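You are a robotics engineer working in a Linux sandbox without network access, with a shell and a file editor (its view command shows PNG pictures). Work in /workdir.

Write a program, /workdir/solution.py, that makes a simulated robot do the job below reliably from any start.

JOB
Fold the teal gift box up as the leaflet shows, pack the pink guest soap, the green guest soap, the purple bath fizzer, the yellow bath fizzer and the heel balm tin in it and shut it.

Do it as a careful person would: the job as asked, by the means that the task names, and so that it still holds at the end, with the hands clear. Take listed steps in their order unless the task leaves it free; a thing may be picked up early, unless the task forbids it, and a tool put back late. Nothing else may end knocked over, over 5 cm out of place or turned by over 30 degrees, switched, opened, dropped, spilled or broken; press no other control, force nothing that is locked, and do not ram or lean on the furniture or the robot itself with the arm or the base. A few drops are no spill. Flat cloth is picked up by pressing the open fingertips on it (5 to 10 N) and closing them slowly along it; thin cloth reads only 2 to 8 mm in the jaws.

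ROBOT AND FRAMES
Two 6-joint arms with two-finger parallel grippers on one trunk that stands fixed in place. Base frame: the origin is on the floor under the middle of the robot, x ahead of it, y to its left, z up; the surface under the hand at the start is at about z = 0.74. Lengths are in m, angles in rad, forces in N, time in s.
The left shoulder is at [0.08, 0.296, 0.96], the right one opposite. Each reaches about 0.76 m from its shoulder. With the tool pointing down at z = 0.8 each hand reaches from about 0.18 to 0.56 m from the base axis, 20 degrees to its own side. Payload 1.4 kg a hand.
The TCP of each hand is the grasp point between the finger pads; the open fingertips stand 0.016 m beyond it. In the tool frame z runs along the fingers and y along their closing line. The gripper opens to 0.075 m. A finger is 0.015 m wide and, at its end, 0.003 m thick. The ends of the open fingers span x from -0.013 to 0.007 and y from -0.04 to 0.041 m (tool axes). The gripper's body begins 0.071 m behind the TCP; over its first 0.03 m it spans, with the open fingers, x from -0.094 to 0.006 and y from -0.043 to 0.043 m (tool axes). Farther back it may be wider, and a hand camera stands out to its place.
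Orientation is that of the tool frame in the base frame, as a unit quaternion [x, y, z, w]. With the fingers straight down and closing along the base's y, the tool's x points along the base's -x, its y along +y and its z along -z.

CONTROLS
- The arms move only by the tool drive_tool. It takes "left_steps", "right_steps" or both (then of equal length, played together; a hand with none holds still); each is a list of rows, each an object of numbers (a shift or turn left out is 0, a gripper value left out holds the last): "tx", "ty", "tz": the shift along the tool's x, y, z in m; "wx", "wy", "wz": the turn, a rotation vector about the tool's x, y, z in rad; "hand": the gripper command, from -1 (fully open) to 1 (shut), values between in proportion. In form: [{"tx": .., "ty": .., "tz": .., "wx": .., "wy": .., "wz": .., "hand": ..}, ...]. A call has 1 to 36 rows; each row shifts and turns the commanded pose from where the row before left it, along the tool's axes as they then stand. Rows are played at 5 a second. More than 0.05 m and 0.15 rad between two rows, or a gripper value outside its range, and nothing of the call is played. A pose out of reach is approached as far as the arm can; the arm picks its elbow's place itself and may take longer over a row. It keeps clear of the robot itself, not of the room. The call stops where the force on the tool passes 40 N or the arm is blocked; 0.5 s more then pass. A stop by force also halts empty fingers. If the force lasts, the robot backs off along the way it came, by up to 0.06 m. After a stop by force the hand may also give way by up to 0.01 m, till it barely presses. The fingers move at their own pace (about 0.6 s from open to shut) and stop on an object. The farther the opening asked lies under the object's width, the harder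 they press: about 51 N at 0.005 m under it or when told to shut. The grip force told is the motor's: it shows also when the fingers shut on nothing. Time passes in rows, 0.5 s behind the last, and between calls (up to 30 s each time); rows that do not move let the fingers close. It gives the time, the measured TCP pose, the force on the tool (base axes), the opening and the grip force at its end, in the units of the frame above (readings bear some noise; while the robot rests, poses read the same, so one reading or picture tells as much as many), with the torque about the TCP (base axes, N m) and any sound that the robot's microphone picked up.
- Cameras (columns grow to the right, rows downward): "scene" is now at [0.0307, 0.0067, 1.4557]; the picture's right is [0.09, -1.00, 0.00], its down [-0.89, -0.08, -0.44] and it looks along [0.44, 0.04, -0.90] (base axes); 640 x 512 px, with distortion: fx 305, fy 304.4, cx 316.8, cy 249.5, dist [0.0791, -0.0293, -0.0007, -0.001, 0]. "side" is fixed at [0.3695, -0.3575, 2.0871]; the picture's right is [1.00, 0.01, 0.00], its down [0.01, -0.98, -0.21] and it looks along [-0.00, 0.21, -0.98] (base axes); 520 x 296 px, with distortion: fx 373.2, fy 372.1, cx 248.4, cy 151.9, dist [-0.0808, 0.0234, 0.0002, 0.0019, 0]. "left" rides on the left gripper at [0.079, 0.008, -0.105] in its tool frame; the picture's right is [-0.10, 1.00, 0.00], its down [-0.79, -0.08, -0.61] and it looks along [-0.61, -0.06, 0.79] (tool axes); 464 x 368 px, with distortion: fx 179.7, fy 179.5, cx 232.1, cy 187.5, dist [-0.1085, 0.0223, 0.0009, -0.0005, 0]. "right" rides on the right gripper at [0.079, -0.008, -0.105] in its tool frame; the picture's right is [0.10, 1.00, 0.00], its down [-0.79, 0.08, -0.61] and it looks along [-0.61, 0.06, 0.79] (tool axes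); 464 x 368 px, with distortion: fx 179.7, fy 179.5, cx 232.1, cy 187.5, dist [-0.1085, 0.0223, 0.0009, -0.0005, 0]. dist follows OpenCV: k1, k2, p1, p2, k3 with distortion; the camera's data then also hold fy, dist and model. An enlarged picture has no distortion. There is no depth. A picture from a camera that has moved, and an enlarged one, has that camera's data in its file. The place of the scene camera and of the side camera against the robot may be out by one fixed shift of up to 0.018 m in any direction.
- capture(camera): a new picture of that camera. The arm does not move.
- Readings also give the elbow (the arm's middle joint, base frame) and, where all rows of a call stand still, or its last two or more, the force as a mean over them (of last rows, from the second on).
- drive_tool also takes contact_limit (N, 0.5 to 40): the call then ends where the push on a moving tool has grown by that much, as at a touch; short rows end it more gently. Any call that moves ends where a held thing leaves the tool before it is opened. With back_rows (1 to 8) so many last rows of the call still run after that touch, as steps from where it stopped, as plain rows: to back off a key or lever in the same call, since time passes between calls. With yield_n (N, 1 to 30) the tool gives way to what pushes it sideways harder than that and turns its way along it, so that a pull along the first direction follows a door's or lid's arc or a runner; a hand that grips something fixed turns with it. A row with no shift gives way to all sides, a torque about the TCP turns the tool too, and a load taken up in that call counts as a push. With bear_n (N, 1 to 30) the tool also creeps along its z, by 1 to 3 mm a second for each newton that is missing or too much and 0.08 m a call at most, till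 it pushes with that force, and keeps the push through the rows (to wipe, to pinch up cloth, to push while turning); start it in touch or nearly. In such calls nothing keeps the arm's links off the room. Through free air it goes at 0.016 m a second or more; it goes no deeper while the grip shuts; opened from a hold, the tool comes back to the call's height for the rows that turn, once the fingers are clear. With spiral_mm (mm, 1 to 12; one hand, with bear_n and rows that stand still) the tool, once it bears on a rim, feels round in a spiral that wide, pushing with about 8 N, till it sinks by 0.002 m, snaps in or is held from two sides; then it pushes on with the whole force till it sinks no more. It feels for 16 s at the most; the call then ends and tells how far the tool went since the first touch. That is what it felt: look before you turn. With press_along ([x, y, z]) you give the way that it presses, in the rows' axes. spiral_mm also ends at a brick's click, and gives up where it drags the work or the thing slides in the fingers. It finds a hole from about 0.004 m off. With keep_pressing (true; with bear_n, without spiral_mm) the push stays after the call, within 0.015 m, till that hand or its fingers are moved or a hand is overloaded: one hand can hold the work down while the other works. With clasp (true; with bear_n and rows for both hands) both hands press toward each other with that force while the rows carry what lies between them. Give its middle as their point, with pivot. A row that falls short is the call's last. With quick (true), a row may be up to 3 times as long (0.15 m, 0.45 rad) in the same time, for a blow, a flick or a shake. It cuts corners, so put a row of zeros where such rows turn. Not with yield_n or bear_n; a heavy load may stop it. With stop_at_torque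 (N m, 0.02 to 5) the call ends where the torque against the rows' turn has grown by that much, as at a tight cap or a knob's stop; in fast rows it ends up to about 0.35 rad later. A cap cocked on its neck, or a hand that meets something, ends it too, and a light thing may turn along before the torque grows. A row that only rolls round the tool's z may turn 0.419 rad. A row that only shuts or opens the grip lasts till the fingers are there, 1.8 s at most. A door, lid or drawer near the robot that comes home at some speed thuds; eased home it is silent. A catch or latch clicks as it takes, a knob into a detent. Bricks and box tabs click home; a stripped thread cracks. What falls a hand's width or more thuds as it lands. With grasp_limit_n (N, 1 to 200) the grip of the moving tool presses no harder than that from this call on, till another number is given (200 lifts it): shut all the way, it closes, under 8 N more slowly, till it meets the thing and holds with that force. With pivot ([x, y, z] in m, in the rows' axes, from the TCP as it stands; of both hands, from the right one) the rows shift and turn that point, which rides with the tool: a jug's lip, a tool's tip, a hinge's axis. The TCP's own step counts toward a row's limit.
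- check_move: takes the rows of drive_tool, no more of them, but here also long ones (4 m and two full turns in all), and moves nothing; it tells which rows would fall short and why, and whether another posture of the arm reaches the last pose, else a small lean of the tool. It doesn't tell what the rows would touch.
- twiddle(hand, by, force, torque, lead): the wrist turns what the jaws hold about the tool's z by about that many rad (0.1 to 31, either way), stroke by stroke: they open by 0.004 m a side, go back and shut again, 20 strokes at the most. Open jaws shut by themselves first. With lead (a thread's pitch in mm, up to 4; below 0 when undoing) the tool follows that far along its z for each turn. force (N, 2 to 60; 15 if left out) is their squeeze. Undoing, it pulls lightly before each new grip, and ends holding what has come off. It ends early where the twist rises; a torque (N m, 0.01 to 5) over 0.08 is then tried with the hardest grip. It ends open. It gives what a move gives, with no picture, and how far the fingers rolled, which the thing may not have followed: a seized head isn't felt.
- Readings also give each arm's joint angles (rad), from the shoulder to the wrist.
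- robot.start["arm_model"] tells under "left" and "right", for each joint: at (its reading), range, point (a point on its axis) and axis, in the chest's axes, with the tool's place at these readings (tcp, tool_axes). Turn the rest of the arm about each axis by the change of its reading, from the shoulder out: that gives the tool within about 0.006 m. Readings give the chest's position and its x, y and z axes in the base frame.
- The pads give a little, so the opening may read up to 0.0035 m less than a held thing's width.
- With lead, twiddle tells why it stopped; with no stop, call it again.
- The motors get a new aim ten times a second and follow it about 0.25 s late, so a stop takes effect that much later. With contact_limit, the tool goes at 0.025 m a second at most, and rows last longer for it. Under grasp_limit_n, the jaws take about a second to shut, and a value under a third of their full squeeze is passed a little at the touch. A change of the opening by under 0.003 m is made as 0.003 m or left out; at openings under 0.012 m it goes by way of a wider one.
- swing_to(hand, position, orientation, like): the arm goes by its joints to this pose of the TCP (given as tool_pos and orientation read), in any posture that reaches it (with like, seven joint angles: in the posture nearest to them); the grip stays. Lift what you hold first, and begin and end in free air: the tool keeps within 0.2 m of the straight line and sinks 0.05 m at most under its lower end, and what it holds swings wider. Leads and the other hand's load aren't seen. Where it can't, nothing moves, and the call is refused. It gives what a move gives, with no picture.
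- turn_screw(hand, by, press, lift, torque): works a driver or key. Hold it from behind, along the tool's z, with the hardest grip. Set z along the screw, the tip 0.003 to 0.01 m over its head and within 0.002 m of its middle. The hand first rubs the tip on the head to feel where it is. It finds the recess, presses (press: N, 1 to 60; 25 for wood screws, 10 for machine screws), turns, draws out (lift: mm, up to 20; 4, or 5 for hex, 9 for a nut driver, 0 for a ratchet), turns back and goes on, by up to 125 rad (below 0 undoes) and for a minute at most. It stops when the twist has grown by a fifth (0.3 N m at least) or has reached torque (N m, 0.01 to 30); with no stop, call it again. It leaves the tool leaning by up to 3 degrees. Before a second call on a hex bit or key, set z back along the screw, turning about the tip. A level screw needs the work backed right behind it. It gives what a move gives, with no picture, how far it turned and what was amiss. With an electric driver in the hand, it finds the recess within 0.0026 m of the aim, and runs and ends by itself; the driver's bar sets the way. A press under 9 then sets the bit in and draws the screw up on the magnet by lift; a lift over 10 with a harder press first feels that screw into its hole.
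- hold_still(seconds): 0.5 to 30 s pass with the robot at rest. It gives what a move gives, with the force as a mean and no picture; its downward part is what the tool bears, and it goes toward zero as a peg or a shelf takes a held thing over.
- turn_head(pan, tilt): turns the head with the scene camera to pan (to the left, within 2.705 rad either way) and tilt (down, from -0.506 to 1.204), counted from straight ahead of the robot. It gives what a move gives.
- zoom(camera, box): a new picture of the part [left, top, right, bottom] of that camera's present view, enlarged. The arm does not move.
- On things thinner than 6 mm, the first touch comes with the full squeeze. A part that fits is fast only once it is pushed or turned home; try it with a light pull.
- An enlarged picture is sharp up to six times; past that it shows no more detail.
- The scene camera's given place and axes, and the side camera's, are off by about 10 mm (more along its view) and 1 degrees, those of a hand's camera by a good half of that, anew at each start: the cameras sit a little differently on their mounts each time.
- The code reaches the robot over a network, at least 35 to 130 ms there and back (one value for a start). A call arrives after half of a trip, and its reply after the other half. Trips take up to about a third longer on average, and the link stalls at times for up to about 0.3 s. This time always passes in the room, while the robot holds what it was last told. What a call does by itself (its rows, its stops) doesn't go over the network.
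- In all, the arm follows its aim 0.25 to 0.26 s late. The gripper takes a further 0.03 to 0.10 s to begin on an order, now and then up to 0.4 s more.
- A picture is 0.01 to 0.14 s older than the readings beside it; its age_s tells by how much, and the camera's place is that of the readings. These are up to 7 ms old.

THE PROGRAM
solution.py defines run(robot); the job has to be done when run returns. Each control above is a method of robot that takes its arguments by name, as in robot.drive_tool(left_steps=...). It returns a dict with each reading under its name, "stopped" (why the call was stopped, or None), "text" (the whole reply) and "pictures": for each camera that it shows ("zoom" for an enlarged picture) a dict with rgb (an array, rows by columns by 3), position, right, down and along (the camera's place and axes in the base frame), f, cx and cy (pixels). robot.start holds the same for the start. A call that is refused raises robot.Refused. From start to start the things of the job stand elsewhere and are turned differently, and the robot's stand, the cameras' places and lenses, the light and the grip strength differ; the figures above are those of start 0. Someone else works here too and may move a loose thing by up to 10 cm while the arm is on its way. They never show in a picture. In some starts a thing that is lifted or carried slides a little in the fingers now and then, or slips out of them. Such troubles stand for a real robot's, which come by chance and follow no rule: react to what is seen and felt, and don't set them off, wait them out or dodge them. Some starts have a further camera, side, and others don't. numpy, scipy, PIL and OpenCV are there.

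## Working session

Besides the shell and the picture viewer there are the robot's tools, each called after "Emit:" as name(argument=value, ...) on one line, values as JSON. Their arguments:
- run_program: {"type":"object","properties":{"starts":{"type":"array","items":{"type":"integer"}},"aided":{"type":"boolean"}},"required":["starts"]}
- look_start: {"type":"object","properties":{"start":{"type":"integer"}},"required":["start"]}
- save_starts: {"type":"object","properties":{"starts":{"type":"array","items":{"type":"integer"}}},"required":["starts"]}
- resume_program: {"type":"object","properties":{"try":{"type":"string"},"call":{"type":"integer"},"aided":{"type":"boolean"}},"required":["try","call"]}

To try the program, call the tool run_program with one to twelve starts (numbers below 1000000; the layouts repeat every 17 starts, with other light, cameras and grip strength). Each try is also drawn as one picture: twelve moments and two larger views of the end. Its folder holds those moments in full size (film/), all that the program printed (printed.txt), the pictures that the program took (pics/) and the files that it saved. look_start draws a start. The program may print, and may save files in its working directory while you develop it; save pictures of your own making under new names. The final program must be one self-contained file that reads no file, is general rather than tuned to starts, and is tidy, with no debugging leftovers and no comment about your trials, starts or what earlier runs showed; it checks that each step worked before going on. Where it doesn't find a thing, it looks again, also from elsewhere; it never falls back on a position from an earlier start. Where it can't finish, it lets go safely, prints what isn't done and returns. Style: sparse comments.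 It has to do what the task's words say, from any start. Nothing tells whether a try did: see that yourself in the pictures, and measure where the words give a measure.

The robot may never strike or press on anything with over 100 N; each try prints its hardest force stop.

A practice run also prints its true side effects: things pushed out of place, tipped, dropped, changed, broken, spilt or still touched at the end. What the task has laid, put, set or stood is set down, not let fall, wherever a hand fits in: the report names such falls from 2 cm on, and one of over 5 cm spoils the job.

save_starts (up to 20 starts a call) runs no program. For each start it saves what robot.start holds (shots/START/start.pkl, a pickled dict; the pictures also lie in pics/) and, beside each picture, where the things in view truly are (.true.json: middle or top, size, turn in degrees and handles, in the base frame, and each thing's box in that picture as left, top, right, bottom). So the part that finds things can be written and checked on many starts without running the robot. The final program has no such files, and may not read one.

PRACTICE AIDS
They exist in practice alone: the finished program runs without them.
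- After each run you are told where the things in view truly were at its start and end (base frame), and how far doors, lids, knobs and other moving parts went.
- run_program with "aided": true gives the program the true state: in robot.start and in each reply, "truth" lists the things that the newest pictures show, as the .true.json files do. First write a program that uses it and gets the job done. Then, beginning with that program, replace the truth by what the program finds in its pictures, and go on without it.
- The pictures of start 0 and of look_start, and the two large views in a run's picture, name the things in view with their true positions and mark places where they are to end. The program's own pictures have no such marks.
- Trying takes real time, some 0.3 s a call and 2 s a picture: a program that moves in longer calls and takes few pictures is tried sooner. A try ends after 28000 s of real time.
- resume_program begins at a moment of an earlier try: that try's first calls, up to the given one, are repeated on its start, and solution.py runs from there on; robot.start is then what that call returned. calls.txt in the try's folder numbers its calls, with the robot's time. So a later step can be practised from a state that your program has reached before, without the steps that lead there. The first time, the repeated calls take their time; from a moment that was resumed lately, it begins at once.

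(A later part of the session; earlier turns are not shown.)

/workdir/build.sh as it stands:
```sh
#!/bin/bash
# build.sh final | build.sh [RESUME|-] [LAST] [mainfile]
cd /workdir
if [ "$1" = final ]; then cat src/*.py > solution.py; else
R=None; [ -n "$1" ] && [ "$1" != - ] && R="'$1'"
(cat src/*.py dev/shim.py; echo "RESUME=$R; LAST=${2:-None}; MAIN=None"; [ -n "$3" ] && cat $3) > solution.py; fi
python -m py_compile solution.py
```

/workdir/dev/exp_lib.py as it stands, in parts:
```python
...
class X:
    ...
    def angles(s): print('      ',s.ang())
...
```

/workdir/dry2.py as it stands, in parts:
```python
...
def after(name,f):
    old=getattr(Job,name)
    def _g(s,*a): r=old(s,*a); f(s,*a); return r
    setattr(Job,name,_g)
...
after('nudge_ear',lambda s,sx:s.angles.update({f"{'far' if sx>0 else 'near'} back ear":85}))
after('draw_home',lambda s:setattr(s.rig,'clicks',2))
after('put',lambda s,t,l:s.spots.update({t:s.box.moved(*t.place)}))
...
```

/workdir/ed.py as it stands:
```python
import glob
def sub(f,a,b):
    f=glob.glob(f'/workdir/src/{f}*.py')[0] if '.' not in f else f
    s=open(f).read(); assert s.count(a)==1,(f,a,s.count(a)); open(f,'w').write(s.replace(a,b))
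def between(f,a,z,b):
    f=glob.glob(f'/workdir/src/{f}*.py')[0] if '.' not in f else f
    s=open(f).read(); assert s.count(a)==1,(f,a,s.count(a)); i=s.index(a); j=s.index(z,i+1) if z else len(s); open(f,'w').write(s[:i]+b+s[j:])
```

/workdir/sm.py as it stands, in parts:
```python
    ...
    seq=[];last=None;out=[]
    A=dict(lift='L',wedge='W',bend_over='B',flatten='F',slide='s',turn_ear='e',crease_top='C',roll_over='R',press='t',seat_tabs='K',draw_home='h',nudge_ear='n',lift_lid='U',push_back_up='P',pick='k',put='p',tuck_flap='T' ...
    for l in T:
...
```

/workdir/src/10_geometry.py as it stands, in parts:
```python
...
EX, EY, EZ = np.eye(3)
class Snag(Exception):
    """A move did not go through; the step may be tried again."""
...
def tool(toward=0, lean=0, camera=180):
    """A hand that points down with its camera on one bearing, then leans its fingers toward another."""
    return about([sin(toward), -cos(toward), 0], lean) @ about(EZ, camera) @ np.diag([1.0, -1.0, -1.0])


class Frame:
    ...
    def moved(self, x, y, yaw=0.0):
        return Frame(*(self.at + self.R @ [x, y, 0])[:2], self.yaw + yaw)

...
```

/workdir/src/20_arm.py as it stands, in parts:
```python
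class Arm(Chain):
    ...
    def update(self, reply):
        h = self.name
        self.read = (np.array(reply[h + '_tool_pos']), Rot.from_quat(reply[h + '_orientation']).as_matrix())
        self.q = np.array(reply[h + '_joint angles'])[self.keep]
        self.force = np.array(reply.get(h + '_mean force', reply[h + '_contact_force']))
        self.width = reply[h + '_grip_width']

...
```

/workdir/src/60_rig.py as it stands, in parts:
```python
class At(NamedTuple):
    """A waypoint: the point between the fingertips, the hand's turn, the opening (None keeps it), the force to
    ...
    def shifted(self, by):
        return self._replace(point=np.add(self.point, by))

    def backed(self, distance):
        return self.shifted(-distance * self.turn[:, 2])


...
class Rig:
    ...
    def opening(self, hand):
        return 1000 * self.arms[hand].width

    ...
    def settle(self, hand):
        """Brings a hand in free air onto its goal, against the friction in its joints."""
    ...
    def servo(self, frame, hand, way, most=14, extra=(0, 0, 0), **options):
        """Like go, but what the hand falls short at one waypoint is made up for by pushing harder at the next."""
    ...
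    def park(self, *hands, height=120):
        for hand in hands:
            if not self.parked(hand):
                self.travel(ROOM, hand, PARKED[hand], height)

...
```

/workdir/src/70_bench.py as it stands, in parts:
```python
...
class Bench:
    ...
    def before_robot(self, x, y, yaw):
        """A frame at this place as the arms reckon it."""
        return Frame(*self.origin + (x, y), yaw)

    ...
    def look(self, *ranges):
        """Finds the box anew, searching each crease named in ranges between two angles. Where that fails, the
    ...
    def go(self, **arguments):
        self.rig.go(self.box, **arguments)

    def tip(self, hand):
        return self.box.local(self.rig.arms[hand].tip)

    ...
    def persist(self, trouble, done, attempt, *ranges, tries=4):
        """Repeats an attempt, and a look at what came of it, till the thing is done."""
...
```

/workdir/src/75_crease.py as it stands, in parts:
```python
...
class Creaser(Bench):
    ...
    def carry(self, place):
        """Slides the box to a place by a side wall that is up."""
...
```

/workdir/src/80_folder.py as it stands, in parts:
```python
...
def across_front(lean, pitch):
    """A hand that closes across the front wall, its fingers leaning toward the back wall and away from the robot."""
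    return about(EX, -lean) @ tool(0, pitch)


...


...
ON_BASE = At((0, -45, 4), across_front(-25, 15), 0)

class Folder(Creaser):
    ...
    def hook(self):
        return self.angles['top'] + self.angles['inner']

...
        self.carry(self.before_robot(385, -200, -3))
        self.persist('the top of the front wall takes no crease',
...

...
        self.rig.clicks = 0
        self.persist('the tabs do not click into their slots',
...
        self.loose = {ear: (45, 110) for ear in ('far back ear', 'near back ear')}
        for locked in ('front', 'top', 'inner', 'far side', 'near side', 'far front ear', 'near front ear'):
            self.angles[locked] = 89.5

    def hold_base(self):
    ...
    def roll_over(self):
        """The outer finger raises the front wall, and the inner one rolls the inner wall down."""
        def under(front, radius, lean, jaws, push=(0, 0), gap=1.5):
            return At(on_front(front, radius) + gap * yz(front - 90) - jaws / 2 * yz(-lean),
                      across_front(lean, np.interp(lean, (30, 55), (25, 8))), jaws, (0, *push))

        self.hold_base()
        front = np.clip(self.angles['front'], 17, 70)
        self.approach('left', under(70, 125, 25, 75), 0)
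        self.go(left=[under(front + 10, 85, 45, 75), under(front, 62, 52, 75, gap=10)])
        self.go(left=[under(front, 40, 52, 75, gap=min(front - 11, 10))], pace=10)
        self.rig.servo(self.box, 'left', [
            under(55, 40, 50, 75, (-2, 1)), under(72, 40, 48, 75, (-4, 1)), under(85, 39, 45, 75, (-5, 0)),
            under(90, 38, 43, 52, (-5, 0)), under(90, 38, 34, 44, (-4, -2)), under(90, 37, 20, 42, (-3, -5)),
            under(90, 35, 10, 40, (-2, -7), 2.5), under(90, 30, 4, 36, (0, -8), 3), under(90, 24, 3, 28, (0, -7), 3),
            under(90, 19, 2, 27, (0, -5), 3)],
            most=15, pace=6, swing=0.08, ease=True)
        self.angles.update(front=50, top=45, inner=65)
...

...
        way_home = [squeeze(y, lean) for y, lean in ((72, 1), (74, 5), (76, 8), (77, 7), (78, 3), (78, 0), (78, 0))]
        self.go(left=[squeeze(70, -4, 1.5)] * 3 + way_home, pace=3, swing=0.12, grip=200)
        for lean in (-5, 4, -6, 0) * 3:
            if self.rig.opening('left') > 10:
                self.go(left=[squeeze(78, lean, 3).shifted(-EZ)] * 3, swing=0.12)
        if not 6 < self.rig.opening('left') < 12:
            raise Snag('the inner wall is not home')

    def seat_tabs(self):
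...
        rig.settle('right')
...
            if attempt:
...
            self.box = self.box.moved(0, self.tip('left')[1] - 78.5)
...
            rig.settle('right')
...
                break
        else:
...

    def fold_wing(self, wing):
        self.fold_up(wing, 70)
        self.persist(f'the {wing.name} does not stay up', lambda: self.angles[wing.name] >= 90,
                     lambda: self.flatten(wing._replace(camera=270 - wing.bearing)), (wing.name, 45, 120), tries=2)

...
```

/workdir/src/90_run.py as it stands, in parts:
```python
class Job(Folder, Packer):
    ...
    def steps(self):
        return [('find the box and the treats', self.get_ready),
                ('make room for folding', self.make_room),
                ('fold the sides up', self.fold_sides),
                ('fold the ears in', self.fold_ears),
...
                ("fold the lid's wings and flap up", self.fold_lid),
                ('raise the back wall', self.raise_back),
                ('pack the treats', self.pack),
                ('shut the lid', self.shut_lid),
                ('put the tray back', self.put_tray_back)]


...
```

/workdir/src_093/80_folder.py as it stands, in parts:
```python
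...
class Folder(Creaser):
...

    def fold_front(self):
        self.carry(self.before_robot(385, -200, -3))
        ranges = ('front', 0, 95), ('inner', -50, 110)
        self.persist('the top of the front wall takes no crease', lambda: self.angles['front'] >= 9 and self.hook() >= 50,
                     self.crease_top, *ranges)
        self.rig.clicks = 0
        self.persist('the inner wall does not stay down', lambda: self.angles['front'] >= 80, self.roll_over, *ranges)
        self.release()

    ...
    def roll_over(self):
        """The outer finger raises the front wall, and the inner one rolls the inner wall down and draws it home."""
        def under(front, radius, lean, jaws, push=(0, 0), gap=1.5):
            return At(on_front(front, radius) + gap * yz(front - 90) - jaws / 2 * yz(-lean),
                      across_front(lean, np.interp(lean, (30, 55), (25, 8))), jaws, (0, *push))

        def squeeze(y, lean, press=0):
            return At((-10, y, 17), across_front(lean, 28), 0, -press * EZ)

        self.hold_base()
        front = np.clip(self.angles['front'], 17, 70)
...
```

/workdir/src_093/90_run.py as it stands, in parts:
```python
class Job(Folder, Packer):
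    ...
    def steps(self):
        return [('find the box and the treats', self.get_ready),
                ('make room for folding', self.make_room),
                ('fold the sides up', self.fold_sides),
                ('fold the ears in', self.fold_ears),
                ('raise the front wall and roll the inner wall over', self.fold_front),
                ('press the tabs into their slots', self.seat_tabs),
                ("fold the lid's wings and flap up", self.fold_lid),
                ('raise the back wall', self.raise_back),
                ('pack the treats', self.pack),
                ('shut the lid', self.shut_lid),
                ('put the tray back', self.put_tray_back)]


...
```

```bash
cd /workdir; cat > e_.py <<'E'
from ed import *
sub('80','''        def squeeze(y, lean, press=0):
            return At((-10, y, 17), across_front(lean, 28), 0, -press * EZ)

''','')
sub('80','''ON_BASE = At(''','''def squeeze(y, lean=0, press=0, jaws=0):
    """The left hand low down on both the front wall and the inner one."""
    return At((-10, y, 17), across_front(lean, 28), jaws, -press * EZ)


ON_BASE = At(''')
between('80','''        way_home = [squeeze(y, lean)''','''    def fold_wing''','''        self.angles.update(front=50, top=45, inner=65)
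        self.draw_home()
        self.seat_tabs()

    def draw_home(self):
        if self.tip('left')[2] > 42:
            # The inner wall rides on the ears; a squeeze at its top sets them back against the front wall.
            self.go(left=[squeeze(72, 0, 8)] * 4 + [squeeze(77, 0, 5)], grip=200)
        if self.tip('left')[2] > 20:
            self.go(left=[squeeze(71, 2, 7, 28)] * 8)
        way_home = [squeeze(y, lean) for y, lean in ((72, 1), (74, 5), (76, 8), (77, 7), (78, 3), (78, 0), (78, 0))]
        self.go(left=[squeeze(70, -4, 1.5)] * 3 + way_home, pace=3, swing=0.12, grip=200)
        for lean in (-5, 4, -6, 0) * 3:
            if self.rig.opening('left') > 10:
                self.go(left=[squeeze(78, lean, 3).shifted(-EZ)] * 3, swing=0.12)
        if not 6 < self.rig.opening('left') < 12:
            raise Snag('the inner wall is not home')

    def seat_tabs(self):
        """The right hand presses on top of the wall while the left one eases its grip, till both tabs have clicked."""
        rig, at = self.rig, At((68, 76, 55), tool(145, 20, 110), 0)
        beside = at.backed(40).shifted(-150 * EY)
        way = [ON_BASE, ON_BASE.shifted(85 * EZ), beside._replace(turn=ON_BASE.turn), beside, at.backed(40)]
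        self.go(left=[squeeze(78, 0, 3)] * 2, grip=15)
        self.go(right=way)
        rig.settle('right')
        for attempt in range(3):
            if attempt:
                self.draw_home()
            self.box = self.box.moved(0, self.tip('left')[1] - 78.5)
            self.go(right=[at.backed(10)])
            rig.settle('right')
            presses = [at._replace(push=-force * EZ) for force in (6, 15, 22)]
            rig.servo(self.box, 'right', [at.backed(4)] * 2 + presses, most=26, pace=4)
            self.go(left=[squeeze(78, 0, 3)] * 4, grip=5)
            self.go(left=[squeeze(78, jaws=28)] * 5, grip=200)
            self.go(right=[at.backed(1), at.backed(15)])
            if rig.clicks >= 2:
                break
        else:
            self.go(right=way[::-1] + [ON_BASE._replace(push=-12 * EZ)], pace=15)
            raise Snag('the tabs are not in')
        self.angles.update(front=89, top=89, inner=90)
        self.go(right=[at.backed(40), beside])
        self.go(left=[squeeze(78, jaws=30).shifted(75 * EZ)])
        self.holding = set()
        rig.park('left')

''')
sub('80','''        self.persist('the inner wall does not stay down', lambda: self.angles['front'] >= 80, self.roll_over, *ranges)
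''','''        self.persist('the tabs do not click into their slots',
                     lambda: self.rig.clicks >= 2 and self.angles['front'] >= 80, self.roll_over, *ranges)
        self.loose = {ear: (45, 110) for ear in ('far back ear', 'near back ear')}
        for locked in ('front', 'top', 'inner', 'far side', 'near side', 'far front ear', 'near front ear'):
            self.angles[locked] = 89.5
''')
sub('80',"rolls the inner wall down and draws it home.","rolls the inner wall down.")
sub('90','''                ('raise the front wall and roll the inner wall over', self.fold_front),
                ('press the tabs into their slots', self.seat_tabs),
''','''                ('raise the front wall', self.raise_front),
                ('roll the inner wall over and lock its tabs', self.lock_front),
''')
between('80','''    def fold_front(self):''','''        self.loose = {ear''','''    def raise_front(self):
        self.carry(self.before_robot(385, -200, -3))
        self.persist('the top of the front wall takes no crease',
                     lambda: self.angles['front'] >= 9 and self.hook() >= 50, self.crease_top, *FRONT_RANGES)

    def lock_front(self):
        self.rig.clicks = 0
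        self.persist('the tabs do not click into their slots',
                     lambda: self.rig.clicks >= 2 and self.angles['front'] >= 80, self.roll_over, *FRONT_RANGES)
''')
sub('80','''ON_BASE = At(''','''FRONT_RANGES = ('front', 0, 95), ('inner', -50, 110)
ON_BASE = At(''')
sub('dry2.py',"after('roll_over',lambda","after('draw_home',lambda")
sub('sm.py',"lock_front='K'","seat_tabs='K',draw_home='h'")
E
python e_.py; ./build.sh; python dry2.py 0 1 2>&1 | tail -4; ./build.sh 094_start26/mark_213,094_start18/mark_232,094_start23/mark_191 6
```

```text
bend_over:ns45>39 bend_over:nw45>37 0 392,179,0 726s 
lift:ns48>46 wedge:ns48>44 bend_over:ns45>37 bend_over:nw45>37 1 517,20,2 761s 
```

Emit:
resume_program(try="094_start18", call=232, aided=true)

```text
start 18: the program ran to its end; ended at 530 s after 57 calls; force stops 0; side effects: gift tray was pushed out of place; picture: runs/098_start18/film.png
truly, at the start (base frame, m): teal gift box middle [0.427, -0.32, 0.741], turned 178.0 degrees; pink guest soap middle [0.6, -0.019, 0.753], turned 95.0 degrees; teal gift box inside top [0.427, -0.322, 0.743], turned 178.0 degrees; green guest soap middle [0.516, 0.061, 0.753], turned 95.0 degrees; purple bath fizzer middle [0.598, 0.063, 0.753], turned 92.0 degrees; yellow bath fizzer middle [0.518, -0.021, 0.753], turned 92.0 degrees; heel balm tin middle [0.437, 0.017, 0.753], turned 92.0 degrees; teal gift box right front ear middle [0.315, -0.208, 0.741], turned to -0.0 degrees (shut 90.0, open 0.0); teal gift box right side middle [0.31, -0.315, 0.741], turned to 0.0 degrees (shut 90.0, open 0.0); teal gift box wall top middle [0.433, -0.184, 0.741], turned to -0.0 degrees (shut 90.0, open 0.0); teal gift box front wall middle [0.432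, -0.213, 0.741], turned to -0.0 degrees (shut 90.0, open 0.0); teal gift box inner wall middle [0.434, -0.156, 0.741], turned to -0.0 degrees (shut 90.0, open 0.0); teal gift box right back ear middle [0.306, -0.422, 0.741], turned to 0.0 degrees (shut 90.0, open 0.0); teal gift box left front ear middle [0.548, -0.218, 0.741], turned to -0.0 degrees (shut 90.0, open 0.0); teal gift box back wall middle [0.423, -0.427, 0.741], turned to -0.0 degrees (shut 90.0, open 0.0); teal gift box left side middle [0.544, -0.325, 0.741], turned to 0.0 degrees (shut 90.0, open 0.0)
truly, at the end (base frame, m): teal gift box middle [0.369, -0.209, 0.742], turned 175.0 degrees; pink guest soap middle [0.524, 0.053, 0.753], turned 93.0 degrees; teal gift box inside top [0.369, -0.211, 0.743], turned 175.0 degrees; green guest soap middle [0.443, 0.135, 0.753], turned 93.0 degrees; purple bath fizzer middle [0.525, 0.134, 0.753], turned 90.0 degrees; yellow bath fizzer middle [0.442, 0.053, 0.753], turned 90.0 degrees; heel balm tin middle [0.362, 0.093, 0.753], turned 90.0 degrees; teal gift box left back ear middle [0.424, -0.295, 0.768], turned to 85.2 degrees (shut 90.0, open 0.0); teal gift box left side middle [0.46, -0.218, 0.767], turned to 89.0 degrees (shut 90.0, open 0.0); teal gift box back wall middle [0.358, -0.316, 0.742], turned to -0.0 degrees (shut 90.0, open 0.0); teal gift box left lid wing middle [0.455, -0.431, 0.742], turned to 0.1 degrees (shut 90.0, open 0.0); teal gift box right back ear middle [0.298, -0.283, 0.768], turned to 86.0 degrees (shut 90.0, open 0.0); teal gift box left front ear middle [0.439, -0.137, 0.768], turned to 89.6 degrees (shut 90.0, open 0.0); teal gift box lid middle [0.349, -0.417, 0.741], turned to 0.0 degrees (shut 90.0, open 0.0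); teal gift box wall top middle [0.376, -0.131, 0.793], turned to 84.0 degrees (shut 90.0, open 0.0); teal gift box inner wall middle [0.376, -0.135, 0.768], turned to 95.1 degrees (shut 90.0, open 0.0)
truly, parts that move: teal gift box right front ear turns from 90 (shut) to 0 (open) degrees: -0 at the start, -0 to 107.4 on the way, 89.6 at the end; teal gift box right side turns from 90 (shut) to 0 (open) degrees: 0 at the start, 0 to 89 on the way, 89 at the end; teal gift box wall top turns from 90 (shut) to 0 (open) degrees: -0 at the start, -0.3 to 89.1 on the way, 84 at the end; teal gift box front wall turns from 90 (shut) to 0 (open) degrees: -0 at the start, -0 to 92.7 on the way, 89.5 at the end; teal gift box inner wall turns from 90 (shut) to 0 (open) degrees: -0 at the start, -0 to 126.4 on the way, 95.1 at the end; teal gift box right back ear turns from 90 (shut) to 0 (open) degrees: 0 at the start, 0 to 86.2 on the way, 86 at the end; teal gift box left front ear turns from 90 (shut) to 0 (open) degrees: -0 at the start, -0 to 117.3 on the way, 89.6 at the end; teal gift box back wall turns from 90 (shut) to 0 (open) degrees: -0 at the start, -0 to -0 on the way, -0 at the end
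5@252 6@289
```

```bash
cd /workdir; grep -E "roll_over  l|draw_home|seat_tabs  |fit" runs/098_start18/trace.txt | sed 's/stops so far.*//' | cut -c1-150 | tail -n +9
```

```text
#263 roll_over  l -10,62,57 e=-0,-2,11 F=-6,10,7 w=43.6/0 inner=33 ffe=114 
#264 roll_over  l -11,61,58 e=-1,-3,18 F=-6,12,14 w=40.5/0 inner=40 ffe=111 ns=83 
#265 roll_over  l -10,60,59 e=-0,-6,27 F=-7,11,21 w=38.3/13 inner=48 top=46 
#266 roll_over  l -9,64,58 e=1,-6,32 F=-7,8,24 w=31.9/20 inner=63 ffe=108 nfe=105 top=37 
#267 roll_over  l -9,65,57 e=1,-6,36 F=-11,13,24 w=31.7/18  
#268 draw_home  l -8,77,55 e=2,0,38 F=-3,3,18 w=8.6/54 [371,-211,-5 t0] inner=126 ffe=90 nfe=90 ns=86 top=30 
#269 draw_home  l -14,76,10 e=-4,5,-7 F=0,-1,7 w=27.5/0 front=89 inner=108 top=58 
#270 draw_home  l -16,81,10 e=-6,3,-7 F=-2,4,-2 w=8.4/54 [369,-209,-6 t0] inner=117 top=62 
#271 seat_tabs  l -16,80,11 e=-6,2,-6 F=4,-4,1 w=8.8/19  
#272 seat_tabs  r 80,67,93 e=1,-1,1 F=1,1,-0 w=0.0/41 fs=88 
#273 seat_tabs  r 79,68,93 e=-0,-0,0 F=-0,-1,-0 w=0.0/41  
#274 seat_tabs  r 72,72,68 e=1,-2,3 F=2,0,2 w=0.0/41  
#275 seat_tabs  r 70,73,65 e=-1,-1,1 F=-1,-0,-0 w=0.0/41  
#276 seat_tabs  r 69,73,65 e=-2,-1,0 F=2,0,-0 w=0.0/41  
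#277 seat_tabs  r 68,73,61 e=-1,-2,2 F=1,-1,0 w=0.0/41  
#278 seat_tabs  r 68,74,60 e=-1,-1,2 F=-2,-0,0 w=0.0/41  
#279 seat_tabs  r 71,74,58 e=3,-2,3 F=5,-0,10 w=0.0/41  
#280 seat_tabs  r 72,74,58 e=4,-2,3 F=3,-1,18 w=0.0/41  
#281 seat_tabs  r 71,74,57 e=3,-2,2 F=3,-1,24 w=0.0/40 ns=88 
#282 seat_tabs  l -16,79,10 e=-6,1,-7 F=0,-1,1 w=9.2/8 inner=104 top=76 
#283 seat_tabs  l -13,79,10 e=-3,1,-7 F=0,-1,-1 w=28.4/0 inner=95 top=84 heard: click, click
#284 seat_tabs  r 68,72,67 e=-4,-1,-2 F=-5,-1,-0 w=0.0/41 [369,-209,-5 t0]  
#285 seat_tabs  r 78,-83,93 e=-1,-1,0 F=1,0,-1 w=0.0/41  
#286 seat_tabs  l -13,79,85 e=-3,1,-7 F=-2,2,-2 w=28.4/0  
#287 seat_tabs  l -144,555,201 e=-1,0,1 F=-1,0,-0 w=28.4/0  
   fit 392,-215,-5 moved[-3.9 -1.5  0.3] err[-2.6  0.6  0.3] mis=0.000 d=0.4 ns69/89 fs86/89 inner21/95 ffe85/90 nfe84/90 fbe86 nbe91/86 front87
```

```bash
cd /workdir; cat > e_.py <<'E'
from ed import *
sub('80','''            self.angles[locked] = 89.5
''','''            self.angles[locked] = 89.5
        self.look()
''')
sub('80','''            self.go(right=[at.backed(1), at.backed(15)])
''','''            self.go(right=[at._replace(push=-28 * EZ)] * 5 + [at.backed(1), at.backed(15)])
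''')
E
python e_.py; ./build.sh; python dry2.py 0 2>&1 | tail -4
```

```text
bend_over:ns45>39 bend_over:nw45>37 0 392,179,0 728s 
```

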